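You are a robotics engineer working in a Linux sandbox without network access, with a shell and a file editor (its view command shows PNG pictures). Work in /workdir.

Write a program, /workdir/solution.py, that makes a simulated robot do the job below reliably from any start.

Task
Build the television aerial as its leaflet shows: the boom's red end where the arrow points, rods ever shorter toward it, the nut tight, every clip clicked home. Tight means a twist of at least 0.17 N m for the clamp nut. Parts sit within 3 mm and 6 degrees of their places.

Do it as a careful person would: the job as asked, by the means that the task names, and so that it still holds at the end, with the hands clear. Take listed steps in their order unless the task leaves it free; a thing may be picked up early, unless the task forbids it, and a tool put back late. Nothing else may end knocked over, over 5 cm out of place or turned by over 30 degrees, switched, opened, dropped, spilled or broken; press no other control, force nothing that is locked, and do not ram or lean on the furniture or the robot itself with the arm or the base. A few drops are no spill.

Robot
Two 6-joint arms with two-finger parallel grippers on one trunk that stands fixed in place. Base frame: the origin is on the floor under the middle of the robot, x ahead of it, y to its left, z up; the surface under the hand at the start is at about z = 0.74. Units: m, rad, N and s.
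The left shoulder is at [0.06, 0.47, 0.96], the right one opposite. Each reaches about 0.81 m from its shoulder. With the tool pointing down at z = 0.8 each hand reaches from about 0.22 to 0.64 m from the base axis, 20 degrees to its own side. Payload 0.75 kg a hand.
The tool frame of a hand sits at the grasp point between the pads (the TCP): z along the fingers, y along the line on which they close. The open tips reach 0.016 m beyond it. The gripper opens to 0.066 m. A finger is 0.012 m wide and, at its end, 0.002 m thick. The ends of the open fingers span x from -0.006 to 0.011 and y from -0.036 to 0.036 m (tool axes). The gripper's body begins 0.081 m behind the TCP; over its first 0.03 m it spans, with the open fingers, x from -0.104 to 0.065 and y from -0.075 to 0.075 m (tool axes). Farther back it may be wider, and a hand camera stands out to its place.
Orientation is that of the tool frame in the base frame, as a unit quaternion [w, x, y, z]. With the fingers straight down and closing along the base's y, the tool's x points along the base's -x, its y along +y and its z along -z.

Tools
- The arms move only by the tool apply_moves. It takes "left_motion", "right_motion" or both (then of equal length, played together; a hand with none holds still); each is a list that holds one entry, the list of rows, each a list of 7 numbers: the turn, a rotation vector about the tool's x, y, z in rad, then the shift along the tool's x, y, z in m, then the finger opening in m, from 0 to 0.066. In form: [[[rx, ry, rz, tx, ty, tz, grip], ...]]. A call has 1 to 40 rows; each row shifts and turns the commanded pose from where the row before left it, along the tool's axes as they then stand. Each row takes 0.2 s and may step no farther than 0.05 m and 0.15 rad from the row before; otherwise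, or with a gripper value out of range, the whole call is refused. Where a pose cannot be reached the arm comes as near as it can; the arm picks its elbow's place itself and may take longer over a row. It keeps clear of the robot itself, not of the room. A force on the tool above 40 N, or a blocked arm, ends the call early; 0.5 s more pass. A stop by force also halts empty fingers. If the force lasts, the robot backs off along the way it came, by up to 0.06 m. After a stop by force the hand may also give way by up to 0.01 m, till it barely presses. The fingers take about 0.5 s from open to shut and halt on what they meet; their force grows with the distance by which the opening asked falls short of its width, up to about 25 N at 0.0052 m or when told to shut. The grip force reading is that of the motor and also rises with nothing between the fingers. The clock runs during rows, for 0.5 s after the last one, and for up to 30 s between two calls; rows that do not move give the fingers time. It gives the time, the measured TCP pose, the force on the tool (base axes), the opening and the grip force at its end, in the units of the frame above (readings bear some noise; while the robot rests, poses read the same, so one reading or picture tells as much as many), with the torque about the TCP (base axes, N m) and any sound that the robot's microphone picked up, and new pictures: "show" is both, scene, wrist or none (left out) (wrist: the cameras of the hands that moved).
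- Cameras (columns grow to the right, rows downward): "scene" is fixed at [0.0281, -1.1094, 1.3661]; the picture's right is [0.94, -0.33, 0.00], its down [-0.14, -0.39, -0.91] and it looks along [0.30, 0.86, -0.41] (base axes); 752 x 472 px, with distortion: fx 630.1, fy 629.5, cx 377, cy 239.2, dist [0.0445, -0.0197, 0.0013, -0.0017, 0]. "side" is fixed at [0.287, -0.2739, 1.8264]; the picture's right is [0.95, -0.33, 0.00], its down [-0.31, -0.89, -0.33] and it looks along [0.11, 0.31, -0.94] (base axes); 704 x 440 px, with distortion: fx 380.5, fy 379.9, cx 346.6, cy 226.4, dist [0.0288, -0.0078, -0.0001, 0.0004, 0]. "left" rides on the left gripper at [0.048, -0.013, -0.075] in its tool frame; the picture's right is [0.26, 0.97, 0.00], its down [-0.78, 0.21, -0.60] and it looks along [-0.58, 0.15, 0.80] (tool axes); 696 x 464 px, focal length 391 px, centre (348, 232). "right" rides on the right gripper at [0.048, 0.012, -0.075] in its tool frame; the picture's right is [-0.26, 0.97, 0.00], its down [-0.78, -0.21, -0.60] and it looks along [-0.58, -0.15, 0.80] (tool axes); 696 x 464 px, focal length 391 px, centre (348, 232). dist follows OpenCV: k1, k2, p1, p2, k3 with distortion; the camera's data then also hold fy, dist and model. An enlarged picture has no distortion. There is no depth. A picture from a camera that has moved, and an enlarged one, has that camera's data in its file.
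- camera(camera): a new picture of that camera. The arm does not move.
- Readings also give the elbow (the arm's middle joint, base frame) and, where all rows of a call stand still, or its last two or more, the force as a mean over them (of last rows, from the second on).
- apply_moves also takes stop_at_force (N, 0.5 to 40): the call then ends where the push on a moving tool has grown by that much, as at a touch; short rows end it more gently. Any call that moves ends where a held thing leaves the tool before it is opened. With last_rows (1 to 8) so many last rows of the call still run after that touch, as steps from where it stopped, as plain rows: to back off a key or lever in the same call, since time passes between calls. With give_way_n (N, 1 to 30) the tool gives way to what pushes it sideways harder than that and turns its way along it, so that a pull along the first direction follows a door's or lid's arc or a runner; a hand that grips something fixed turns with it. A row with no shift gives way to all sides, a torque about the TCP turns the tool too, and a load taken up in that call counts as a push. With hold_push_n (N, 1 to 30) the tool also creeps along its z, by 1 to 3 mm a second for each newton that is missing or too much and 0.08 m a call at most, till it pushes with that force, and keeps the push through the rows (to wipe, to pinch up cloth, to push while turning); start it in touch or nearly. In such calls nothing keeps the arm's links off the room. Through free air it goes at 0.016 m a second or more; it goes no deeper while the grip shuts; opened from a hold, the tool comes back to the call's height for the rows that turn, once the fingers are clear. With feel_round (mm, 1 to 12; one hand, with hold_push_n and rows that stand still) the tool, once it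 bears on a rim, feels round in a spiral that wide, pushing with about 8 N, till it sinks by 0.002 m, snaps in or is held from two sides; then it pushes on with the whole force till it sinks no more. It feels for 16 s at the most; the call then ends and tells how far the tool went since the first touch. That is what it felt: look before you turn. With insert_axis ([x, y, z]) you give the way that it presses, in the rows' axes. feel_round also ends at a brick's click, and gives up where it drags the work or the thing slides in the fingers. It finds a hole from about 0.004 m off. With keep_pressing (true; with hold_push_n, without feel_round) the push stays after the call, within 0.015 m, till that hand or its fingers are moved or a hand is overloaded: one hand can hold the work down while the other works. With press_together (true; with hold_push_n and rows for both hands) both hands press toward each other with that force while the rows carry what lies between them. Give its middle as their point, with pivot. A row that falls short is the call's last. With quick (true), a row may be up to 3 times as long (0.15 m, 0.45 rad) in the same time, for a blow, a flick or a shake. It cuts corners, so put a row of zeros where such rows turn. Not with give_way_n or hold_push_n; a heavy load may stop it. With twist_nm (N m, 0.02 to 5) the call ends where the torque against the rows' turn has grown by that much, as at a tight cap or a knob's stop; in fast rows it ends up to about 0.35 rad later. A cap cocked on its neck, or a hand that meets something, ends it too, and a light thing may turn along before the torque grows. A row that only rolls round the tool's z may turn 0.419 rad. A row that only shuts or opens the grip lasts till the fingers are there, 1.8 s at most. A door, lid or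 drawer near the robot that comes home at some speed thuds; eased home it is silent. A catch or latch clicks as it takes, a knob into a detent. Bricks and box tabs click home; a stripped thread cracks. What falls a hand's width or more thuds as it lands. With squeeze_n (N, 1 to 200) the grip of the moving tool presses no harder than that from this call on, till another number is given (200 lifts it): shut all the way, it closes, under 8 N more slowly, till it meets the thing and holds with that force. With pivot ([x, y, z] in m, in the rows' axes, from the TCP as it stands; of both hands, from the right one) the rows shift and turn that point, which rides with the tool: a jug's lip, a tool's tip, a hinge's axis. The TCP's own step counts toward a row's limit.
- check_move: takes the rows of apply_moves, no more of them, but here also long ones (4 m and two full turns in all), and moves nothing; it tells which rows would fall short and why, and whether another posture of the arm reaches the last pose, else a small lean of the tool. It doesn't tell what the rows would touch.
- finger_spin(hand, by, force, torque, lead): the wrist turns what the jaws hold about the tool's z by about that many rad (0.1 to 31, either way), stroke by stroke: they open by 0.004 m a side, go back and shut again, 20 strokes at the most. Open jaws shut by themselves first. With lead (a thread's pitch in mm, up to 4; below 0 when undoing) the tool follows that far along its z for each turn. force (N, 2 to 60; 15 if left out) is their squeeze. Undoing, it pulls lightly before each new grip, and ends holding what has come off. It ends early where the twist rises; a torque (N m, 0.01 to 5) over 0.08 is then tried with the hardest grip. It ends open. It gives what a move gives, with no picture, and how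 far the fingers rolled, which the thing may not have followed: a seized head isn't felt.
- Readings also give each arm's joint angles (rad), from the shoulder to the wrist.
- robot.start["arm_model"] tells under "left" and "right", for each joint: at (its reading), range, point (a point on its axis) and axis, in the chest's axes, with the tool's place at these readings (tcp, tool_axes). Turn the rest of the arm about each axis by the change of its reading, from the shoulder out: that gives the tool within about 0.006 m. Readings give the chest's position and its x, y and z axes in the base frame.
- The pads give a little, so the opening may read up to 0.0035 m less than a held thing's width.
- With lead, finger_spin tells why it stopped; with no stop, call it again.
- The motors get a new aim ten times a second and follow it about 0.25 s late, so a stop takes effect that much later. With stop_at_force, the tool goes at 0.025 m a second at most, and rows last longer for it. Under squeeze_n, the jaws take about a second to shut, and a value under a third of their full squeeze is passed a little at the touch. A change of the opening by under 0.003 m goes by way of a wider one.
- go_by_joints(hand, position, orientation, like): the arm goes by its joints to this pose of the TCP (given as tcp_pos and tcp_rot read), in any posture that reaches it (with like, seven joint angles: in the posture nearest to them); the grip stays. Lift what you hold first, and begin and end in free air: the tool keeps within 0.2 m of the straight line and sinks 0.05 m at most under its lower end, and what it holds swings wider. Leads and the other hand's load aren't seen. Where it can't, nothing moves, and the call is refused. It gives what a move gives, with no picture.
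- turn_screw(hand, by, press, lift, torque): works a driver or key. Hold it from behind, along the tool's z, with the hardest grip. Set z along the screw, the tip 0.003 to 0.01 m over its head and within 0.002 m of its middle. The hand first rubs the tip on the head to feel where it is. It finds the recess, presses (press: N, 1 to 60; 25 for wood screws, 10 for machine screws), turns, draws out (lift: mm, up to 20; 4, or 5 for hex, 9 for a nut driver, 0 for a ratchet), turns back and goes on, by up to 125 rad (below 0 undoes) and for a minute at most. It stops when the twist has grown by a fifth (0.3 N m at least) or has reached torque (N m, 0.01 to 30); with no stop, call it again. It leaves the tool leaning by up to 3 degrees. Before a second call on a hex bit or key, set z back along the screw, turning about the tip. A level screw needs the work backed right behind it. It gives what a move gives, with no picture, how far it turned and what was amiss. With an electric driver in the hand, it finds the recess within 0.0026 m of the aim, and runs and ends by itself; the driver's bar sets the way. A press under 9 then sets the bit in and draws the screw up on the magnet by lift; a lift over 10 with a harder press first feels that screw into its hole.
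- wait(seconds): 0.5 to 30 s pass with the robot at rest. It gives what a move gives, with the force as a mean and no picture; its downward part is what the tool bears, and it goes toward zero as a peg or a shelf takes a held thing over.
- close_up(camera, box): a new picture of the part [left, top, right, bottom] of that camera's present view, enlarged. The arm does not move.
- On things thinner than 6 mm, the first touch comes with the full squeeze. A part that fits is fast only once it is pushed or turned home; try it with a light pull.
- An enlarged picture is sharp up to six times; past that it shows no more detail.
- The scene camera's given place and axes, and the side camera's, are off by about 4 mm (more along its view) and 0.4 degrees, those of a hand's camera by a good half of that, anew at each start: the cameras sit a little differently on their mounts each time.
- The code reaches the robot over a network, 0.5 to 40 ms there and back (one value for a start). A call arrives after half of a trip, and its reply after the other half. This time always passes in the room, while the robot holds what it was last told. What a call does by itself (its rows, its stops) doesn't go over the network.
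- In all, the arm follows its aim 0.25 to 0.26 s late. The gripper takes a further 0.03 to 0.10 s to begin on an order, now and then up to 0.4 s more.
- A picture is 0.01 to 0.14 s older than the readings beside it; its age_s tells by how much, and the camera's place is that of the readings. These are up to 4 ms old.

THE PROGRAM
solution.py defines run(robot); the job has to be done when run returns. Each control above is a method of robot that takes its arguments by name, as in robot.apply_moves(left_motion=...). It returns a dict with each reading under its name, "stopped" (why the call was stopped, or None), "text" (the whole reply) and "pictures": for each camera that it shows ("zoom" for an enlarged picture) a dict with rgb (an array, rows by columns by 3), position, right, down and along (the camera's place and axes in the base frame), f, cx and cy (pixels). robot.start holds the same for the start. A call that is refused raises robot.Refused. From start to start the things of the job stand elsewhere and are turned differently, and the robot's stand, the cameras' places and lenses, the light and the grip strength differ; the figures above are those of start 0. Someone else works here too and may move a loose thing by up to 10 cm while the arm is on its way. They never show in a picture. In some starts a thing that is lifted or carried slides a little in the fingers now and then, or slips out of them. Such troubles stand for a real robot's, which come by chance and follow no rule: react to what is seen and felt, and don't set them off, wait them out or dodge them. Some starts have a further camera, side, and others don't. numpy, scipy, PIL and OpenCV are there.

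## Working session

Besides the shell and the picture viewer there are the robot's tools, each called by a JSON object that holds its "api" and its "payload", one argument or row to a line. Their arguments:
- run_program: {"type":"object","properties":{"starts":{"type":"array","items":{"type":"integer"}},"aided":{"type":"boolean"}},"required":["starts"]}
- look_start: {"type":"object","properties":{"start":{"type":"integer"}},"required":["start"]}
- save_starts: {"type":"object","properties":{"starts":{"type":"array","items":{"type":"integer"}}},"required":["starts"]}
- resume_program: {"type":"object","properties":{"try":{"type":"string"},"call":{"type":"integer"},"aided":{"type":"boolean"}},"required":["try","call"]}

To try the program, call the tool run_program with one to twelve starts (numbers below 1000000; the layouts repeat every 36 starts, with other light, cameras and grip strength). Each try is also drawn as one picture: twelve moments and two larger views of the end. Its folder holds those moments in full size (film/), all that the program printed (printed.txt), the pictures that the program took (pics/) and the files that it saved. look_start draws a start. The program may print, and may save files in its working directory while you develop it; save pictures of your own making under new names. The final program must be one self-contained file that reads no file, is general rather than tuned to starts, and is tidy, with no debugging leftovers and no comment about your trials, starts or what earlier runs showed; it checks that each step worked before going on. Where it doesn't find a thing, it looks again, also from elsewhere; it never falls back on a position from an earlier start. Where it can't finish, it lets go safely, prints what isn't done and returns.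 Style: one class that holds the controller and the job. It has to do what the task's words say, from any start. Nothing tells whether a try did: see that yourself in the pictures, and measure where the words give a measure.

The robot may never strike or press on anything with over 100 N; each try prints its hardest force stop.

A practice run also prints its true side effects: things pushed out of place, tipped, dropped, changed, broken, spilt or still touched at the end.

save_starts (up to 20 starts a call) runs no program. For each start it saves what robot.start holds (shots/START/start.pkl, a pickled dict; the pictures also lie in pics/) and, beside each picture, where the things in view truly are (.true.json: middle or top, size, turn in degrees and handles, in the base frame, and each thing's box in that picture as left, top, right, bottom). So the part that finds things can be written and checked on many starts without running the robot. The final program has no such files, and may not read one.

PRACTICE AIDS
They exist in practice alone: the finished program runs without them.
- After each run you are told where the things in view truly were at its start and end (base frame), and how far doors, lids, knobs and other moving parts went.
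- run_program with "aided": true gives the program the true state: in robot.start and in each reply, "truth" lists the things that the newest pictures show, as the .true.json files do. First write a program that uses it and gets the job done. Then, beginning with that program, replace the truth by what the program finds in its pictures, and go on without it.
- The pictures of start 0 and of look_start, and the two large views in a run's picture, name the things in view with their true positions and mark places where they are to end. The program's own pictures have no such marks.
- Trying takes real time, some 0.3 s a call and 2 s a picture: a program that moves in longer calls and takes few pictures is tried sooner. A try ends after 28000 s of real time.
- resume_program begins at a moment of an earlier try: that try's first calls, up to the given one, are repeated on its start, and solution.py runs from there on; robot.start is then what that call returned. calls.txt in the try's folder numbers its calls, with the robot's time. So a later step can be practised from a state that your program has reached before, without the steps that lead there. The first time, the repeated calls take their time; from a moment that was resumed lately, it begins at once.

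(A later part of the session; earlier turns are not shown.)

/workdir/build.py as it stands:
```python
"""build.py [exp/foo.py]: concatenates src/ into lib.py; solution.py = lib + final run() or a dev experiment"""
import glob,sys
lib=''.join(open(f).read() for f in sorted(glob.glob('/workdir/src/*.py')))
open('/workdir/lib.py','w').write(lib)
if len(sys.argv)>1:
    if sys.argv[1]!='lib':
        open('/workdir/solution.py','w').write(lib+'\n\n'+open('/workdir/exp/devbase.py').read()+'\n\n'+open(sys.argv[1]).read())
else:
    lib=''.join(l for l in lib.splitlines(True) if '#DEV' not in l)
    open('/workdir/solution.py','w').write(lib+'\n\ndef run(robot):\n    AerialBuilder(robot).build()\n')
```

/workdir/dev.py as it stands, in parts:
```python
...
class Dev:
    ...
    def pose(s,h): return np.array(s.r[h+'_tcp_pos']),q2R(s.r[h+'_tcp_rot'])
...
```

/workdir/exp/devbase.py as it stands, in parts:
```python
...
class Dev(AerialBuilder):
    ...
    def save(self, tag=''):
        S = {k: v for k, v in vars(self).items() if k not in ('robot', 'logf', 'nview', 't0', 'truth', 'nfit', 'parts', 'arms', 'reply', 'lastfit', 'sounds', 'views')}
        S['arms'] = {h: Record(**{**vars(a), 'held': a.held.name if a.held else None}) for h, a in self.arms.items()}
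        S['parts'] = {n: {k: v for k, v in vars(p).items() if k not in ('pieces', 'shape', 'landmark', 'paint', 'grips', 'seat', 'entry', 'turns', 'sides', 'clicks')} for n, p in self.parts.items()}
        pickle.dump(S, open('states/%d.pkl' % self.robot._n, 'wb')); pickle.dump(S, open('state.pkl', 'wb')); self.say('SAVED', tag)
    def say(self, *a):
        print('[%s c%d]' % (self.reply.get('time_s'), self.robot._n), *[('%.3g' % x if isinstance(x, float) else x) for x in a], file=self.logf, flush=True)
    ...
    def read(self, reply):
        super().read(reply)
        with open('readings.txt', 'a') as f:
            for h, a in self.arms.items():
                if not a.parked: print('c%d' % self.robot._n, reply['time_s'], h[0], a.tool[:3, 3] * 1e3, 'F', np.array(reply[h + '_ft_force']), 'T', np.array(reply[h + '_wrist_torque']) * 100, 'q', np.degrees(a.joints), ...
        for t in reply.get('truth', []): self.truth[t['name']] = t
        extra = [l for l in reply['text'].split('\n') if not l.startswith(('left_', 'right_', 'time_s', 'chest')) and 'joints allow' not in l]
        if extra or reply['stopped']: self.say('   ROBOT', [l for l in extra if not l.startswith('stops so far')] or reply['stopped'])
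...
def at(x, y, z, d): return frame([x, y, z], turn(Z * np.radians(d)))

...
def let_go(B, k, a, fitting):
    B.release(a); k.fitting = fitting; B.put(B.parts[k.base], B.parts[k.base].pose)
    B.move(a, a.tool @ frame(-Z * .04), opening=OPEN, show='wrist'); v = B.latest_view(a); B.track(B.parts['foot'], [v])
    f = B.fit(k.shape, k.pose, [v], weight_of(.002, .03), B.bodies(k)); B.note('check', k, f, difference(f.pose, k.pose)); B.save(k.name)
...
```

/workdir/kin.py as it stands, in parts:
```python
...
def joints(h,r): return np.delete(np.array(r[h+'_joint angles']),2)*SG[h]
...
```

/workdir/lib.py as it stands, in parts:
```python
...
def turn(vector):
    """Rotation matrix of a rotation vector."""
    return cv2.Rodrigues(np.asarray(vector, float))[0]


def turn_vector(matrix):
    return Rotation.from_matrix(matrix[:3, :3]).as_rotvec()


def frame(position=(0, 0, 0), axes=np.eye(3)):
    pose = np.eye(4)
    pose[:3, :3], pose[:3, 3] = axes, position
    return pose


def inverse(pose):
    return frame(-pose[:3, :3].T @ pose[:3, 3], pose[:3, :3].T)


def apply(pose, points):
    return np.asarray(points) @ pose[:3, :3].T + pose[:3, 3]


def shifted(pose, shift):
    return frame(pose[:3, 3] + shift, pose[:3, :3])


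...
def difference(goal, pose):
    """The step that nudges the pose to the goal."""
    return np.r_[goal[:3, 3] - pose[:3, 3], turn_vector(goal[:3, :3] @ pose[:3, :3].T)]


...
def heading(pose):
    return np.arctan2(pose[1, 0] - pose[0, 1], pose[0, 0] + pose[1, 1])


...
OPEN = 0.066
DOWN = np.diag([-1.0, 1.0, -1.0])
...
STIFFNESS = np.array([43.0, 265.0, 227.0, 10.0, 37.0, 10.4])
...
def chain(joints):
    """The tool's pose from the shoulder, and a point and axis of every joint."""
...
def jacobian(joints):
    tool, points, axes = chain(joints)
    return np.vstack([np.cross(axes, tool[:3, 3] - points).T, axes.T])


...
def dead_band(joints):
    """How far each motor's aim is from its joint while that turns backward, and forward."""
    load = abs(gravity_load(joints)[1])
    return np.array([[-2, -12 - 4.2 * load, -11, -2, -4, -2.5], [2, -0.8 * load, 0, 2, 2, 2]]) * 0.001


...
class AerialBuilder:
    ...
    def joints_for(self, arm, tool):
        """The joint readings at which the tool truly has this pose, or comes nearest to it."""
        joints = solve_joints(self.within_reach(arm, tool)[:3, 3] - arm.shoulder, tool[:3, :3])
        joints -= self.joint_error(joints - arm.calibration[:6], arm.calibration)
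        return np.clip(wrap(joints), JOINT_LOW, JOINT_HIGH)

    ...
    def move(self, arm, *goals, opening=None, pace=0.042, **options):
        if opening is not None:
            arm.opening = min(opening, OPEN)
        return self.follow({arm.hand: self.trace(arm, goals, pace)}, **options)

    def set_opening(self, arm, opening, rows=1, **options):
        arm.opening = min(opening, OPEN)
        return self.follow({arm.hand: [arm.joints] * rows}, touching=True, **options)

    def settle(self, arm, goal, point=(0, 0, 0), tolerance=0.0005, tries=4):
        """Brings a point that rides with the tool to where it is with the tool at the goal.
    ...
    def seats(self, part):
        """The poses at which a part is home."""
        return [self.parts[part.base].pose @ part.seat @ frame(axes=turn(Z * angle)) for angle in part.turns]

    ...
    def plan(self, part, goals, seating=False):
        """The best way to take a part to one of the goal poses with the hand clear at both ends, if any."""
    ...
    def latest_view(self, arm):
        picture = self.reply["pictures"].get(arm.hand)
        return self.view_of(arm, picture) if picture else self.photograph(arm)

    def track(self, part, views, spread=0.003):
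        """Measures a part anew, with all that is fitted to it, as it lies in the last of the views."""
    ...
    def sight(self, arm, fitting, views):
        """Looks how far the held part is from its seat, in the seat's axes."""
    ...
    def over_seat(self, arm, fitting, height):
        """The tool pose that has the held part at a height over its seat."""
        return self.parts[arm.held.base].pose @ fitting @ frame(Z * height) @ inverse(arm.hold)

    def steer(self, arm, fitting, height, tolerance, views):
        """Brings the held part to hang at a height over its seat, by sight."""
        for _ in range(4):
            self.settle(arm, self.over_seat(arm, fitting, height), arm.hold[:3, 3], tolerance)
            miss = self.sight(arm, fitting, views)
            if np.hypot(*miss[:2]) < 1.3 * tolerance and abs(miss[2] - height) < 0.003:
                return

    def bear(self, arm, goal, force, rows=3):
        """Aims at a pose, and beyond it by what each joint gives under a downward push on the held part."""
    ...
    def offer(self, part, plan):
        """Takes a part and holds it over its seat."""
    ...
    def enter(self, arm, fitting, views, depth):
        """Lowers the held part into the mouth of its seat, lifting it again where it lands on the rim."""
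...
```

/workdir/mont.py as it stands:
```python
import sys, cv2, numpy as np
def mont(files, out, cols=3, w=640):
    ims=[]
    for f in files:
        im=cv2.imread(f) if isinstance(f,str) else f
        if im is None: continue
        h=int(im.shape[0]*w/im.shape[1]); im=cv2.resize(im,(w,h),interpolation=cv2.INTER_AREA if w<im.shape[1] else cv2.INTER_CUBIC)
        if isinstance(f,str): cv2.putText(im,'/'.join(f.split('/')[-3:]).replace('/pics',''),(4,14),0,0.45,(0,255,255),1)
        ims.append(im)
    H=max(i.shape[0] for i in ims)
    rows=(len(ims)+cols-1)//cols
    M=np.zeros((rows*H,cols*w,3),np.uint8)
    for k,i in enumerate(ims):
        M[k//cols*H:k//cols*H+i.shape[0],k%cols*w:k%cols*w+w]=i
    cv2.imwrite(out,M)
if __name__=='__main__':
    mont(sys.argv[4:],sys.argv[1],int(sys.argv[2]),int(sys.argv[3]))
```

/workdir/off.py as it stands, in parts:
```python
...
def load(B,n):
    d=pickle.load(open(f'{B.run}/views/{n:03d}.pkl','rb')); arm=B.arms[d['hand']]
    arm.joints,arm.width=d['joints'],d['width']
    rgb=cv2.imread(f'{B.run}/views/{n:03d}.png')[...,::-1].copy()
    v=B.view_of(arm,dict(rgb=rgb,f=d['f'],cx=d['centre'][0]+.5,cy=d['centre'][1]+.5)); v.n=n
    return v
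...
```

{"api": "resume_program", "payload": {
  "try": "024_start0",
  "call": 135
}}

```text
start 0: the program ran to its end; ended at 295 s after 33 calls; force stops 0; side effects: aerial nut is still touched; picture: runs/025_start0/film.png
truly, at the start (base frame, m): aerial foot middle [0.565, 0.042, 0.784], turned 86.0 degrees; aerial boom middle [0.315, 0.055, 0.763], turned -88.0 degrees; washer middle [0.335, -0.278, 0.757], turned -90.0 degrees; balun board middle [0.313, -0.242, 0.756], turned -56.0 degrees; clamp nut middle [0.491, -0.288, 0.756], turned 9.0 degrees; gain knob middle [0.298, -0.356, 0.756], turned 52.0 degrees; brown director middle [0.512, 0.383, 0.758], turned 14.0 degrees; red director middle [0.377, 0.239, 0.75], turned 0.0 degrees; orange director middle [0.712, 0.349, 0.75], turned 117.0 degrees; yellow director middle [0.336, 0.475, 0.758], turned 174.0 degrees; green director middle [0.454, 0.423, 0.758], turned 10.0 degrees; blue director middle [0.676, 0.458, 0.75], turned 78.0 degrees; purple director middle [0.378, 0.398, 0.758], turned 0.0 degrees; grey director middle [0.585, 0.237, 0.75], turned -8.0 degrees; folded dipole middle [0.581, -0.12, 0.75], turned 85.0 degrees; dipole cover middle [0.368, -0.367, 0.758], turned -60.0 degrees
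truly, at the end (base frame, m): aerial foot middle [0.427, -0.077, 0.784], turned 88.0 degrees; aerial boom middle [0.427, -0.075, 0.807], turned 88.0 degrees; balun board middle [0.313, -0.242, 0.756], turned -56.0 degrees; clamp nut middle [0.427, -0.077, 0.824], turned 32.0 degrees; gain knob middle [0.467, -0.078, 0.773], turned 159.0 degrees; brown director middle [0.512, 0.383, 0.758], turned 14.0 degrees; red director middle [0.377, 0.239, 0.75], turned 0.0 degrees; orange director middle [0.712, 0.349, 0.75], turned 117.0 degrees; yellow director middle [0.336, 0.475, 0.758], turned 174.0 degrees; green director middle [0.454, 0.423, 0.758], turned 10.0 degrees; blue director middle [0.676, 0.458, 0.75], turned 78.0 degrees; purple director middle [0.378, 0.398, 0.758], turned 0.0 degrees; grey director middle [0.585, 0.237, 0.75], turned -8.0 degrees; folded dipole middle [0.578, -0.124, 0.75], turned 114.0 degrees; dipole cover middle [0.368, -0.367, 0.758], turned -60.0 degrees; reflector bracket middle [0.42, -0.33, 0.783], turned -1.0 degrees
```

```bash
cd /workdir && grep -v " f[0-9]" runs/025_start0/log.txt | cut -c1-250 | tail -60
```

```text
[205.1 c1]    ROBOT ['taken']
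[210.5 c3] rolled 2.89 [-0.5 -1.2 -2.3] [-0.32, 0.29, 0.08] 21.2
[215.0 c5] rolled -2.88 [ 1.1 -0.5 -2.6] [0.26, -0.18, -0.03] 28.1
[222.6 c7] rolled 2.88 [-0.2 -0.2 -0.5] [0.27, -0.19, -0.03] 19.4
[227.0 c9] rolled -2.88 [ 1.2 -0.  -0.1] [-0.31, 0.19, 0.05] 27.7
[228.1 c11] nut [4.3 1.7 7.3]
[235.5 c12] rolled 2.88 [-1.4  0.4 -0.9] [0.11, -0.13, 0.03] 19.4
[240.0 c14] rolled -2.88 [ 0.3 -0.2  0. ] [-0.2, 0.21, -0.02] 27.4
[247.6 c16] rolled 2.89 [ 0.2  0.9 -0.7] [0.01, 0.04, 0.02] 19.4
[252.0 c18] rolled -2.89 [ 0.4 -0.8 -0. ] [-0.22, 0.13, 0.01] 27.7
[253.2 c20] nut [4.8 2.1 6.7]
[259.8 c21] rolled 2.89 [ 0.7  0.4 -1. ] [0.16, -0.15, 0.03] 19.4
[264.2 c23] rolled -2.89 [-1.1 -0.3 -0.2] [-0.1, 0.2, -0.03] 27.4
[273.0 c25] rolled 2.88 [-0.1  0.5  0.4] [-0.02, 0.0, 0.06] 19.4
[277.5 c27] rolled -2.88 [ 0.3  0.4 -0.1] [-0.21, 0.23, 0.02] 27.4
[278.6 c29] nut [4.3 1.9 4.7]
[286.0 c30] rolled 2.88 [-0.7  0.  -0.2] [-0.28, 0.26, 0.06] 19.4
[290.6 c32] rolled -2.88 [ 0.4  0.1 -0.5] [0.23, -0.14, -0.07] 27.7
[294.6 c34]    ROBOT ['stopped in row 8 (right hand): the torque grew by the amount asked; the commanded pose is now the measured one']
[294.6 c34] rolled -0.96 [-0.3 -1.5 -0.2] [-0.18, 0.51, -0.15] 20.2
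[294.6 c34] SAVED snug
```

```bash
cd /workdir && cat > exp/e8.py <<'E'
def run(robot):
    B=Dev(robot,'/workdir/runs/025_start0/states/34.pkl'); P=B.parts; a=B.arms['right']; k=P['nut']; fit=B.fitting
    try:
        def roll(d,n=1,**o):
            B.read(robot.apply_moves(right_motion=[[[0,0,d,0,0,0,float(a.opening)]]*n],show='wrist',**o)); B.track(P['foot'],[B.latest_view(a)])
            B.say('rolled',a.joints[5]*1e3,np.array(B.reply['right_wrist_torque'])*100,a.width*1e3,'foot',heading(P['foot'].pose)*1e3)
        k.pose=P['foot'].pose@k.seat; k.fitting=k.seat
        B.set_opening(a,.03); roll(0); g=frame(apply(k.pose,[0,0,.024]),turn(Z*heading(a.tool@frame(axes=DOWN)))@DOWN); B.settle(a,g); B.set_opening(a,0,2)
        for i in range(14): roll(.01 if i<8 else .03)
        B.set_opening(a,.035); B.move(a,a.tool@frame(-Z*.06),opening=OPEN); B.save('tight')
        k=P['dipole']; k.pose=at(.578+.005,-.124,B.table,114)
        p=B.plan(k,B.seats(k),True); B.say('plan',p.cost,p.arm.hand,(p.goal@p.grip.tool)[:3,2]); a=p.arm
        fit,vs=B.offer(k,p); B.fitting=fit; B.steer(a,fit,.014,.0004,vs); B.save('dipole above')
        for h,F in ((.008,0),(.004,0),(.002,0),(0,0),(0,2),(0,4),(0,6),(0,8),(0,11)):
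            B.bear(a,B.over_seat(a,fit,h),F); B.sight(a,fit,vs)
            if B.heard: break
        B.bear(a,a.tool,0); let_go(B,k,a,fit)
    except Exception: B.say(traceback.format_exc()); B.save()
E
python3 build.py exp/e8.py; grep -c . runs/025_start0/calls.txt
```

```text
168
```

{"api": "resume_program", "payload": {
  "try": "025_start0",
  "call": 168
}}

```text
start 0: the program ran to its end; ended at 326 s after 31 calls; force stops 0; side effects: aerial dipole is still touched; picture: runs/026_start0/film.png
truly, at the start (base frame, m): aerial foot middle [0.565, 0.042, 0.784], turned 86.0 degrees; aerial boom middle [0.315, 0.055, 0.763], turned -88.0 degrees; washer middle [0.335, -0.278, 0.757], turned -90.0 degrees; balun board middle [0.313, -0.242, 0.756], turned -56.0 degrees; clamp nut middle [0.491, -0.288, 0.756], turned 9.0 degrees; gain knob middle [0.298, -0.356, 0.756], turned 52.0 degrees; brown director middle [0.512, 0.383, 0.758], turned 14.0 degrees; red director middle [0.377, 0.239, 0.75], turned 0.0 degrees; orange director middle [0.712, 0.349, 0.75], turned 117.0 degrees; yellow director middle [0.336, 0.475, 0.758], turned 174.0 degrees; green director middle [0.454, 0.423, 0.758], turned 10.0 degrees; blue director middle [0.676, 0.458, 0.75], turned 78.0 degrees; purple director middle [0.378, 0.398, 0.758], turned 0.0 degrees; grey director middle [0.585, 0.237, 0.75], turned -8.0 degrees; folded dipole middle [0.581, -0.12, 0.75], turned 85.0 degrees; dipole cover middle [0.368, -0.367, 0.758], turned -60.0 degrees
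truly, at the end (base frame, m): aerial foot middle [0.427, -0.077, 0.784], turned 88.0 degrees; aerial boom middle [0.427, -0.075, 0.807], turned 88.0 degrees; balun board middle [0.313, -0.242, 0.756], turned -56.0 degrees; clamp nut middle [0.427, -0.077, 0.824], turned 22.0 degrees; gain knob middle [0.467, -0.078, 0.773], turned 159.0 degrees; brown director middle [0.512, 0.383, 0.758], turned 14.0 degrees; red director middle [0.377, 0.239, 0.75], turned 0.0 degrees; orange director middle [0.712, 0.349, 0.75], turned 117.0 degrees; yellow director middle [0.336, 0.475, 0.758], turned 174.0 degrees; green director middle [0.454, 0.423, 0.758], turned 10.0 degrees; blue director middle [0.676, 0.458, 0.75], turned 78.0 degrees; purple director middle [0.378, 0.398, 0.758], turned 0.0 degrees; grey director middle [0.585, 0.237, 0.75], turned -8.0 degrees; folded dipole middle [0.578, -0.123, 0.75], turned 114.0 degrees; dipole cover middle [0.368, -0.367, 0.758], turned -60.0 degrees; reflector bracket middle [0.42, -0.33, 0.783], turned -1.0 degrees
```

```bash
cd /workdir && grep -v " f[0-9]\|settle" runs/026_start0/log.txt | cut -c1-250 | tail -60
```

```text
[294.6 c1]    ROBOT ['stopped in row 8 (right hand): the torque grew by the amount asked; the commanded pose is now the measured one']
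[297.0 c3] rolled -977 [-1. -9. -2.] 29.9 foot 1.55e+03
[302.5 c9] rolled -984 [  5. -36.   6.] 19.4 foot 1.54e+03
[303.3 c10] rolled -983 [ 14. -41.  16.] 19.4 foot 1.55e+03
[304.1 c11] rolled -972 [ 24. -41.  20.] 19.4 foot 1.54e+03
[304.9 c12] rolled -962 [ 23. -31.  22.] 19.4 foot 1.55e+03
[305.7 c13] rolled -951 [ 24. -39.  19.] 19.4 foot 1.54e+03
[306.5 c14] rolled -942 [ 19. -38.  24.] 19.4 foot 1.54e+03
[307.3 c15] rolled -934 [ 18. -30.  25.] 19.4 foot 1.54e+03
[308.1 c16] rolled -923 [ 17. -27.  21.] 19.4 foot 1.54e+03
[308.9 c17] rolled -897 [ 11. -23.  28.] 19.4 foot 1.54e+03
[309.7 c18] rolled -869 [-11.  -2.  32.] 19.4 foot 1.54e+03
[310.5 c19] rolled -841 [-14.  -6.  29.] 19.4 foot 1.54e+03
[311.3 c20] rolled -810 [-25.  -1.  33.] 19.4 foot 1.54e+03
[312.1 c21] rolled -785 [-12.  -5.  35.] 19.4 foot 1.54e+03
[312.9 c22] rolled -754 [ 11. -34.  34.] 19.4 foot 1.54e+03
[315.2 c24] SAVED tight
[315.2 c24] plan 3.42 right [ 0.3 -0.  -1. ]
[325.6 c32] gripped dipole 37.8 32 25
[325.6 c32] Traceback (most recent call last):
  File "solution.py", line 1411, in run
    fit,vs=B.offer(k,p); B.fitting=fit; B.steer(a,fit,.014,.0004,vs); B.save('dipole above')
           ~~~~~~~^^^^^
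  File "solution.py", line 1313, in offer
    self.take(part, plan)
    ~~~~~~~~~^^^^^^^^^^^^
  File "solution.py", line 1243, in take
    self.grasp(part, plan)
    ~~~~~~~~~~^^^^^^^^^^^^
  File "solution.py", line 1235, in grasp
    raise RuntimeError(f"the fingers did not close on the {part.name}")
RuntimeError: the fingers did not close on the dipole

[325.6 c32] SAVED 
```

```bash
cd /workdir
tail -12 runs/026_start0/log.txt | head -3 | cut -c1-150; grep -B8 "gripped dip" runs/026_start0/log.txt | cut -c1-150; python3 off.py 026 z15 z16; python3 - <<'E'
import pickle, numpy as np
np.set_printoptions(precision=1,suppress=True,linewidth=200)
f=open('runs/026_start0/moves.pkl','rb')
while True:
    try: n,h,t,j0,s0,aim,goal,L,j1,s1,F,T,q=pickle.load(f)
    except EOFError: break
    if abs(goal-j0).max()<.06: print(n,'want',(goal-j0)*1e3,'aimstep',(aim-j0-s0)*1e3,'err',(j1-goal)*1e3,'lag',(aim-j1)*1e3)
E
```

```text
           ~~~~~~~^^^^^
  File "solution.py", line 1313, in offer
    self.take(part, plan)
[315.2 c24] SAVED tight
[315.2 c24] plan 3.42 right [ 0.3 -0.  -1. ]
[318.4 c25]  f15 track dipole v [15] met [319.] of [434.] step [ 1.  -0.7  0.2 -1.   1.9 11.6]
[319.8 c26]  f16 track dipole v [15, 16] met [318. 419.] of [434. 569.] step [-0.3  0.  -0.2 -0.1  1.5 -0.1]
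[321.2 c27]    settle [-1.3 -0.7 -1.8] [-6.1 -0.6 -1.2]
[321.9 c28]    settle [-1.8  0.2 -0.6] [-4.2  4.2 -1.1]
[322.8 c29]    settle [ 1.3 -0.4 -0.8] [-0.2 -6.1 -2.6]
[323.8 c30]    settle [-0.4 -0.3 -2. ] [ 2.2  2.1 -5.1]
[325.6 c32] gripped dipole 37.8 32 25
2 want [0. 0. 0. 0. 0. 0.] aimstep [0. 0. 0. 0. 0. 0.] err [  0.1  -0.5   1.4   2.   -0.3 -17. ] lag [ 0.7 -5.9 -6.3 -2.6 -2.6 41.6]
5 want [ -1.7  18.8 -11.8   7.7   3.7  39.9] aimstep [-1.7 15.8 -8.8  4.7  1.8 41.4] err [ 1.8 -0.7 -5.9 -5.7  4.5 -2.9] lag [-3.8 -6.3 -5.1  7.7 -2.5  4.9]
6 want [-1.8  0.7  5.9  5.7 -4.5  2.9] aimstep [-1.8  0.4 13.9  2.8 -8.3  1.4] err [-0.8  0.8  0.6 -2.2 -3.7 -0.9] lag [-1.2 -7.8 -0.6  4.2 -0.3  2.9]
7 want [ 0.   0.   0.   4.4  2.6 -0.4] aimstep [-0.  -0.  -0.   3.3  6.7 -5.4] err [-0.5  1.4  0.3 -2.6 -1.5  0.4] lag [-1.1 -8.7 -0.6  4.6  3.5 -2.9]
8 want [0. 0. 0. 0. 0. 0.] aimstep [ 0.  0.  0.  0. -0.  0.] err [ 0.  -0.   0.1 -0.   0.1  0. ] lag [-1.1 -8.7 -0.7  3.3  2.7 -2.5]
23 want [0. 0. 0. 0. 0. 0.] aimstep [0. 0. 0. 0. 0. 0.] err [-0.1  0.2 -0.1  2.   1.8 23. ] lag [ -1.   -8.9  -0.5   1.3   0.9 -25.5]
28 want [ 2.3 -1.6  9.3 -7.3 -4.5  6.2] aimstep [  5.2 -45.6  17.3  -8.3  -4.5   7.7] err [-2.5  0.6 -2.2  2.3 -4.4 -4.2] lag [  4.5 -53.1   2.2  -4.3   0.4   6.2]
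29 want [ 0.   0.   0.   5.9  7.  -0.5] aimstep [ 0.   0.   0.  11.  10.8 -7.1] err [ 2.9 -1.4  0.3 -3.2  5.   0.5] lag [ -0.9 -51.4   0.8   5.2  -3.   -3. ]
30 want [ 0.   0.   0.  -5.7 -4.1  4.1] aimstep [  0.    0.    0.  -11.3  -7.6   8.6] err [ 0.3 -0.5 -2.1 -1.2  1.3 -4.1] lag [ -1.2 -50.9   2.1  -0.8  -5.3   6.1]
31 want [-0.7  1.4  4.   2.  -4.7  4.2] aimstep [-1.5 44.5  4.   5.4 -4.1  4.2] err [ 0.7  2.3 -1.9  0.  -0.5  2.8] lag [ -2.7 -10.    1.9   2.   -3.5  -0.8]
32 want [0. 0. 0. 0. 0. 0.] aimstep [-0. -0.  0. -0.  0. -0.] err [-0.5  5.  -0.6  3.9  2.9  0. ] lag [ -1.5 -13.9   1.6  -1.9  -6.6   0.6]
```

View /workdir/tmp/m.png

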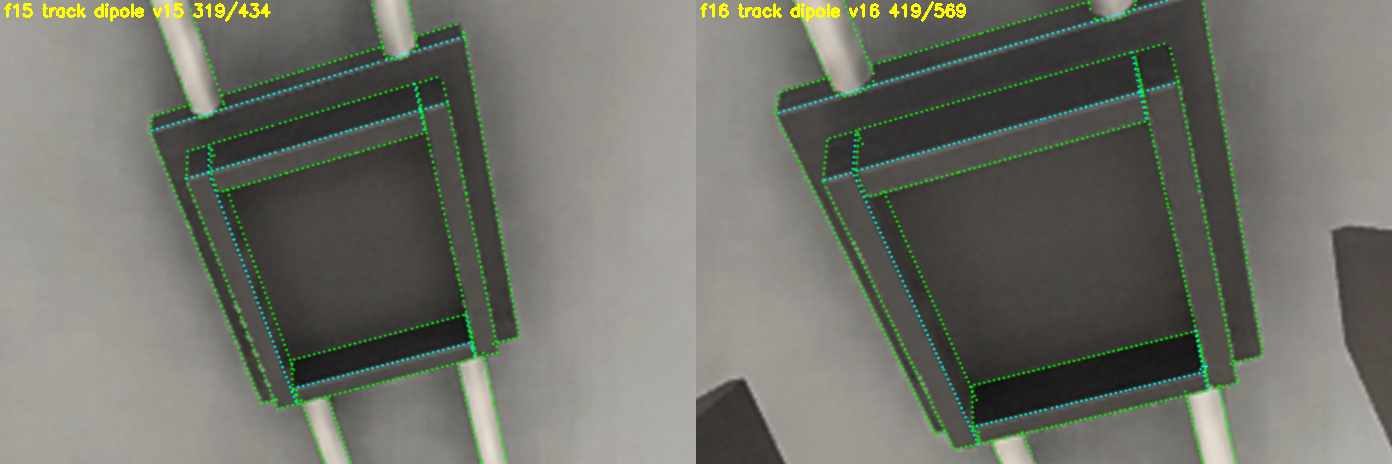

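```bash
cd /workdir && cat > exp/e9.py <<'E'
def run(robot):
    B=Dev(robot,'/workdir/runs/026_start0/states/24.pkl'); a=B.arms['right']; rng=np.random.default_rng(1); log=[]
    home=shifted(a.tool,[0,-.06,0]); B.move(a,home)
    aim=a.joints+a.slack
    def go(aims):
        nonlocal aim
        rows=[]
        for q in aims:
            s=inverse(chain(aim)[0])@chain(q)[0]; rows.append([*map(float,turn_vector(s)),*map(float,s[:3,3]),.03]); aim=q
        B.read(robot.apply_moves(right_motion=[rows]))
    for mode in 'ABCD'*26:
        g=shifted(home,rng.normal(size=3)*[.001,.001,.003]); q=B.joints_for(a,g); j0=a.joints; ch=q-j0; band=dead_band(q); mid=band.mean(0); edge=np.where(ch<0,*band); a0=aim
        if mode=='A': go([q+edge])
        if mode=='B': go([q+edge]*3+[q+mid])
        if mode=='C': go([q+mid+(edge-mid)*k for k in (1.5,1.5,-1.3,-1.3,1.1,1.1,-.9,-.9,.7,.7,-.5,-.5,0)])
        if mode=='D': go([q+band[0]-[.006,.01,.003,.006,.006,.006]]*3+[q+band[1]]*3+[q+mid])
        j1=a.joints; t1=a.tool; a1=aim; go([aim]*2); log.append((mode,j0,q,a0,a1,j1,a.joints,difference(g,t1),difference(g,a.tool),B.reply['right_ft_force'],B.reply['right_wrist_torque']))
    pickle.dump(log,open('log.pkl','wb'))
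E
python3 build.py exp/e9.py; sed -n '190,192p' runs/026_start0/calls.txt
```

```text
190 313.9 s apply_moves
191 315.2 s apply_moves
192 318.4 s apply_moves
```

{"api": "resume_program", "payload": {
  "try": "026_start0",
  "call": 191
}}

```text
start 0: the program ran to its end; ended at 598 s after 209 calls; force stops 0; side effects: none; picture: runs/027_start0/film.png
truly, at the start (base frame, m): aerial foot middle [0.565, 0.042, 0.784], turned 86.0 degrees; aerial boom middle [0.315, 0.055, 0.763], turned -88.0 degrees; washer middle [0.335, -0.278, 0.757], turned -90.0 degrees; balun board middle [0.313, -0.242, 0.756], turned -56.0 degrees; clamp nut middle [0.491, -0.288, 0.756], turned 9.0 degrees; gain knob middle [0.298, -0.356, 0.756], turned 52.0 degrees; brown director middle [0.512, 0.383, 0.758], turned 14.0 degrees; red director middle [0.377, 0.239, 0.75], turned 0.0 degrees; orange director middle [0.712, 0.349, 0.75], turned 117.0 degrees; yellow director middle [0.336, 0.475, 0.758], turned 174.0 degrees; green director middle [0.454, 0.423, 0.758], turned 10.0 degrees; blue director middle [0.676, 0.458, 0.75], turned 78.0 degrees; purple director middle [0.378, 0.398, 0.758], turned 0.0 degrees; grey director middle [0.585, 0.237, 0.75], turned -8.0 degrees; folded dipole middle [0.581, -0.12, 0.75], turned 85.0 degrees; dipole cover middle [0.368, -0.367, 0.758], turned -60.0 degrees
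truly, at the end (base frame, m): aerial foot middle [0.427, -0.077, 0.784], turned 88.0 degrees; aerial boom middle [0.427, -0.075, 0.807], turned 88.0 degrees; balun board middle [0.313, -0.242, 0.756], turned -56.0 degrees; clamp nut middle [0.427, -0.077, 0.824], turned 22.0 degrees; gain knob middle [0.467, -0.078, 0.773], turned 159.0 degrees; brown director middle [0.512, 0.383, 0.758], turned 14.0 degrees; red director middle [0.377, 0.239, 0.75], turned 0.0 degrees; orange director middle [0.712, 0.349, 0.75], turned 117.0 degrees; yellow director middle [0.336, 0.475, 0.758], turned 174.0 degrees; green director middle [0.454, 0.423, 0.758], turned 10.0 degrees; blue director middle [0.676, 0.458, 0.75], turned 78.0 degrees; purple director middle [0.378, 0.398, 0.758], turned 0.0 degrees; grey director middle [0.585, 0.237, 0.75], turned -8.0 degrees; folded dipole middle [0.578, -0.124, 0.75], turned 114.0 degrees; dipole cover middle [0.368, -0.367, 0.758], turned -60.0 degrees; reflector bracket middle [0.42, -0.33, 0.783], turned -1.0 degrees
```

```bash
cd /workdir && python3 - <<'E'
import pickle, numpy as np
np.set_printoptions(precision=1,suppress=True,linewidth=200)
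L=pickle.load(open('runs/027_start0/log.pkl','rb'))
for m in 'ABCD':
    R=[l for l in L if l[0]==m]; e=np.array([l[5]-l[2] for l in R])*1e3; s=np.sign([l[2]-l[1] for l in R]); c=np.array([l[6]-l[5] for l in R])*1e3; d=np.array([l[8][:3] for l in R])*1e3
    print(m,'mean',e.mean(0),'sd',e.std(0),'over',(e*s).mean(0),'creep sd',c.std(0),'tool sd',d.std(0),d.mean(0))
for l in L[8:28]: print(l[0],(l[2]-l[1])*1e3,(l[5]-l[2])*1e3)
E
```

```text
A mean [-0.8  1.6 -3.6 -1.1  0.2  0.2] sd [1.1 2.9 5.9 1.3 4.2 2.1] over [-0.9 -1.7 -2.8  0.8 -0.9 -0.7] creep sd [0.5 1.2 1.5 0.1 1.4 0.6] tool sd [0.8 0.6 0.9] [-1.  -0.2 -0.4]
B mean [-0.4  1.6 -2.7 -0.8  0.4  0.5] sd [1.4 2.4 3.9 1.2 2.4 3.1] over [-0.5  0.5 -0.6  0.2 -0.   0.3] creep sd [0.2 0.2 0.9 0.4 0.6 0. ] tool sd [0.5 0.8 0.9] [-0.7 -0.2 -0. ]
C mean [-0.2  1.5 -3.1 -1.  -0.4  0.3] sd [1.1 2.9 4.3 1.3 2.7 2.6] over [-0.5 -1.7 -0.2 -0.7  1.  -0.4] creep sd [0.1 0.4 0.7 0.5 0.6 0. ] tool sd [0.7 0.6 1.2] [-0.8 -0.4 -0.3]
D mean [-1.3  0.8 -2.1 -0.2  1.1 -0.1] sd [1.3 3.3 5.  1.1 3.  2.9] over [-0.1 -0.1 -0.8  0.4 -0.2 -0.4] creep sd [0.1 0.3 0.7 0.4 0.4 0. ] tool sd [0.7 0.7 0.9] [-0.8  0.3 -0.3]
A [ -0.1 -12.1  35.9  -0.2 -24.8  -4.6] [-1.   3.3 -6.7 -1.9  1.9  0.6]
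B [  1.3   7.8 -16.1   1.9   9.4  -0.5] [ 0.   2.7 -4.5 -1.8  1.6 -1.5]
C [-5.4  3.   1.3  1.7 -3.7 -3.8] [ 0.   2.  -3.5 -1.9 -0.5 -1.2]
D [ 2.7 -1.2 -8.8  1.9 11.8  4. ] [ 1.  -0.6  1.8 -0.  -0.9 -2. ]
A [ -1.1 -10.1  22.2   0.  -12.1   1.8] [-0.1  0.4 -0.8  0.3 -1.7 -1.8]
B [ 0.1  7.4 -3.  -0.2 -1.1  1.6] [ 0.2  1.6 -1.7 -1.7 -0.6  0.4]
C [ 0.5 -3.1 -1.4  1.7  5.6  0.3] [-3.1  1.3 -0.6  0.1  1.3 -4.3]
D [ 4.1  2.9 -2.  -0.2 -2.6  5.6] [-3.8  4.9 -8.6  0.3  4.6 -5.6]
A [ 4.4 -4.  -1.5 -0.3  4.6  6.2] [-3.4  4.  -8.4 -0.1  4.5 -4.2]
B [  4.6  -5.3  22.   -0.1 -15.3   5.8] [-1.3  2.7 -4.5 -1.8  0.1  3.2]
C [-3.7 -6.8 -3.2  1.7 11.6 -8.1] [ 0.8  2.4 -9.4 -1.7  2.3 -0.9]
D [  0.2  -1.5  20.5   1.7 -14.5   1.8] [-2.8 -3.3  0.7 -0.   1.6  1.2]
A [ 4.7  9.3 -3.8  1.9 -4.2  1. ] [-2.5  0.7 -4.7 -1.8  2.8 -1. ]
B [ 2.2 -5.5  7.4  1.9  0.6  0.4] [-1.1  1.9 -3.1  0.2  1.2 -0.4]
C [ 0.1  6.7 -0.  -0.1 -5.5 -0.6] [-0.5  4.  -6.8 -2.   1.3  0.6]
D [ 1.2 -7.  -1.9  2.  10.5  0.1] [-1.7  6.6 -5.2  0.2 -1.5 -0.1]
A [  2.4 -11.8   9.1  -0.2   3.    0.8] [-1.   7.2 -7.7 -3.6 -1.3  1.2]
B [ -3.    2.   11.7   3.6 -11.5  -5.1] [-1.1  5.1 -7.6 -0.1  2.5 -1.9]
C [  2.1 -14.9   1.4   2.   13.7   3.1] [-1.7  7.3 -7.7 -3.8 -2.4 -3.1]
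D [ -0.4  -3.2  21.1   3.9 -15.1   0.9] [-1.5 -4.   4.7  0.2 -0.9  2.1]
```

```bash
cd /workdir && python3 - <<'E'
from off import *
np.set_printoptions(precision=1,suppress=True,linewidth=200)
L=pickle.load(open('runs/027_start0/log.pkl','rb'))
lagF=np.array([-jacobian(l[6]).T@np.r_[l[9],l[10]]/STIFFNESS for l in L])*1e3; lag=np.array([l[4]-l[6] for l in L])*1e3; m=np.array([l[0] for l in L])
print('corr',[round(np.corrcoef(lagF[m!='A',i],lag[m!='A',i])[0,1],2) for i in range(6)],'sd lagF',lagF[m!='A'].std(0),'mean',lagF[m!='A'].mean(0),'sd lag',lag[m!='A'].std(0),'mean',lag[m!='A'].mean(0))
print('slope A',[round(np.polyfit(lag[m=='A',i],lagF[m=='A',i],1)[0],2) for i in range(6)])
d=lag-lagF
for i in range(8,32): print(m[i],'want',(L[i][2]-L[i][1])[[1,2,4]]*1e3,'lag',lag[i][[1,2,4]],'lagF',lagF[i][[1,2,4]],'aimerr',d[i][[1,2,4]], 'cart',jacobian(L[i][6])[:3]@(d[i]-d.mean(0)))
for j in range(6): print(j,np.unique(np.round([l[6][j]*1e3 for l in L],1))[:16])
E
```

```text
corr [np.float64(0.05), np.float64(-0.04), np.float64(0.17), np.float64(0.07), np.float64(0.16), np.float64(-0.04)] sd lagF [ 6.2  3.4  7.5 12.  23.5  2.5] mean [ 0.8 -1.8 -0.9 -2.9  1.7 -0.3] sd lag [1.3 3.  4.4 1.2 2.8 2.9] mean [  0.6 -26.8  -2.7   0.7  -1.3  -0.5]
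slope A [np.float64(1.31), np.float64(0.12), np.float64(1.08), np.float64(2.5), np.float64(-3.53), np.float64(0.52)]
A want [-12.1  35.9 -24.8] lag [-46.6   5.   -5.8] lagF [ 1.3 17.9 78.2] aimerr [-47.9 -12.9 -84. ] cart [12.6 14.3 12.6]
B want [  7.8 -16.1   9.4] lag [-28.1  -0.8  -2.6] lagF [-4.  -4.  -2.3] aimerr [-24.1   3.2  -0.3] cart [ 0.6 -6.7 -3.3]
C want [ 3.   1.3 -3.7] lag [-27.6  -2.1  -0.6] lagF [ 1.8  8.4 30.3] aimerr [-29.4 -10.5 -31. ] cart [5.2 3.7 3.1]
D want [-1.2 -8.8 11.8] lag [-25.   -7.2  -0. ] lagF [ -5.   -7.3 -18.9] aimerr [-19.9   0.1  18.9] cart [ -0.6 -10.2  -4.4]
A want [-10.1  22.2 -12.1] lag [-42.7  -2.7  -0.2] lagF [ 3.2 20.4 83.3] aimerr [-46.  -23.1 -83.5] cart [14.3 16.4 14.6]
B want [ 7.4 -3.  -1.1] lag [-27.   -3.6  -0.3] lagF [ -5.5  -9.  -22.6] aimerr [-21.5   5.4  22.2] cart [-12.1   0.   -4.6]
C want [-3.1 -1.4  5.6] lag [-26.7  -4.8  -2.3] lagF [ -3.6  -5.  -11. ] aimerr [-23.1   0.2   8.7] cart [-4.7 -2.2 -2.7]
D want [ 2.9 -2.  -2.6] lag [-30.5   3.1  -5.6] lagF [ 0.4  6.2 28.1] aimerr [-30.8  -3.1 -33.7] cart [ 7.3 -1.   1.6]
A want [-4.  -1.5  4.6] lag [-48.6  -0.5  -3.5] lagF [-10.1  -8.8  -3.2] aimerr [-38.5   8.3  -0.3] cart [ 1.1 -8.5  2.1]
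B want [ -5.3  22.  -15.3] lag [-28.3  -1.   -1.1] lagF [-0.9  2.   9.6] aimerr [-27.5  -3.  -10.7] cart [ 6.6 -7.5 -0. ]
C want [-6.8 -3.2 11.6] lag [-28.    3.8  -3.4] lagF [ 3.8 10.3 33.6] aimerr [-31.8  -6.5 -37.1] cart [-0.3 10.7  3.6]
D want [ -1.5  20.5 -14.5] lag [-22.1  -6.1  -2.6] lagF [ -2.9  -5.9 -19.9] aimerr [-19.2  -0.1  17.4] cart [-5.5 -4.1 -4.5]
A want [ 9.3 -3.8 -4.2] lag [-6.9 -6.7 -5.2] lagF [ -1.2 -10.9 -56.2] aimerr [-5.7  4.2 51. ] cart [ -9.5 -13.  -12.3]
B want [-5.5  7.4  0.6] lag [-27.5  -2.9  -0.5] lagF [ 2.  10.5 41.6] aimerr [-29.5 -13.4 -42.1] cart [ 1.9 12.5  4.2]
C want [ 6.7 -0.  -5.5] lag [-29.6   1.3  -2.3] lagF [ 0.4  4.3 20.2] aimerr [-29.9  -3.  -22.5] cart [1.8 2.  1.4]
D want [-7.  -1.9 10.5] lag [-31.8  -0.5   0.5] lagF [ 1.3  6.9 26.2] aimerr [-33.1  -7.4 -25.7] cart [5.4 1.  4.1]
A want [-11.8   9.1   3. ] lag [-50.3   6.4   3.1] lagF [ 0.  17.3 90.3] aimerr [-50.3 -11.  -87.2] cart [17.5  8.8 13.1]
B want [  2.   11.7 -11.5] lag [-30.7   2.3  -3.5] lagF [-1.2  0.9  7.8] aimerr [-29.4   1.4 -11.2] cart [-7.2  7.2  0.3]
C want [-14.9   1.4  13.7] lag [-32.8   2.2   1.4] lagF [-0.2  5.  30.8] aimerr [-32.6  -2.7 -29.4] cart [-0.5  7.   2.8]
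D want [ -3.2  21.1 -15.1] lag [-21.3  -9.9   0. ] lagF [ -8.5 -14.3 -38.7] aimerr [-12.7   4.4  38.8] cart [ -4.5 -14.6  -9.1]
A want [  9.8 -19.8  10.9] lag [-8.8 -6.9 -1. ] lagF [ -4.2 -17.7 -68.3] aimerr [-4.6 10.8 67.2] cart [-13.2 -16.6 -14.5]
B want [-8.8  3.5  3.8] lag [-26.6  -8.4   0.9] lagF [ 2.9 15.  58.8] aimerr [-29.5 -23.4 -57.9] cart [11.1 10.7  6.5]
C want [ 2.6 -3.4 -1.3] lag [-21.9  -2.1  -0. ] lagF [ 2.6  7.  20.5] aimerr [-24.5  -9.  -20.5] cart [4.1 0.8 0.5]
D want [  9.3  16.1 -17.3] lag [-25.2  -5.   -0.9] lagF [-0.4  2.3 11.7] aimerr [-24.8  -7.3 -12.6] cart [1.7 0.4 0.1]
0 [689.  689.6 689.7 690.8 690.9 691.  691.1 691.2 691.3 691.4 691.5 692.5 692.7 692.8 692.9 693. ]
1 [558.7 559.9 560.  560.6 562.  562.1 562.4 563.6 563.9 564.1 564.4 564.9 565.3 565.4 565.6 565.8]
2 [1260.2 1260.3 1260.5 1264.  1264.1 1264.2 1264.9 1265.1 1265.4 1265.6 1267.3 1267.5 1268.9 1269.1 1269.2 1269.4]
3 [74.8 75.  75.1 75.3 76.8 76.9 77.  77.1 77.2 77.3 78.7 78.8 78.9 79.  79.1 79.2]
4 [1310.9 1312.1 1318.9 1319.  1319.2 1321.  1321.1 1322.9 1323.  1323.1 1323.2 1324.8 1324.9 1325.  1325.1 1325.9]
5 [-819. -817. -815. -813. -812. -810. -808. -806. -805. -803. -799.]
```

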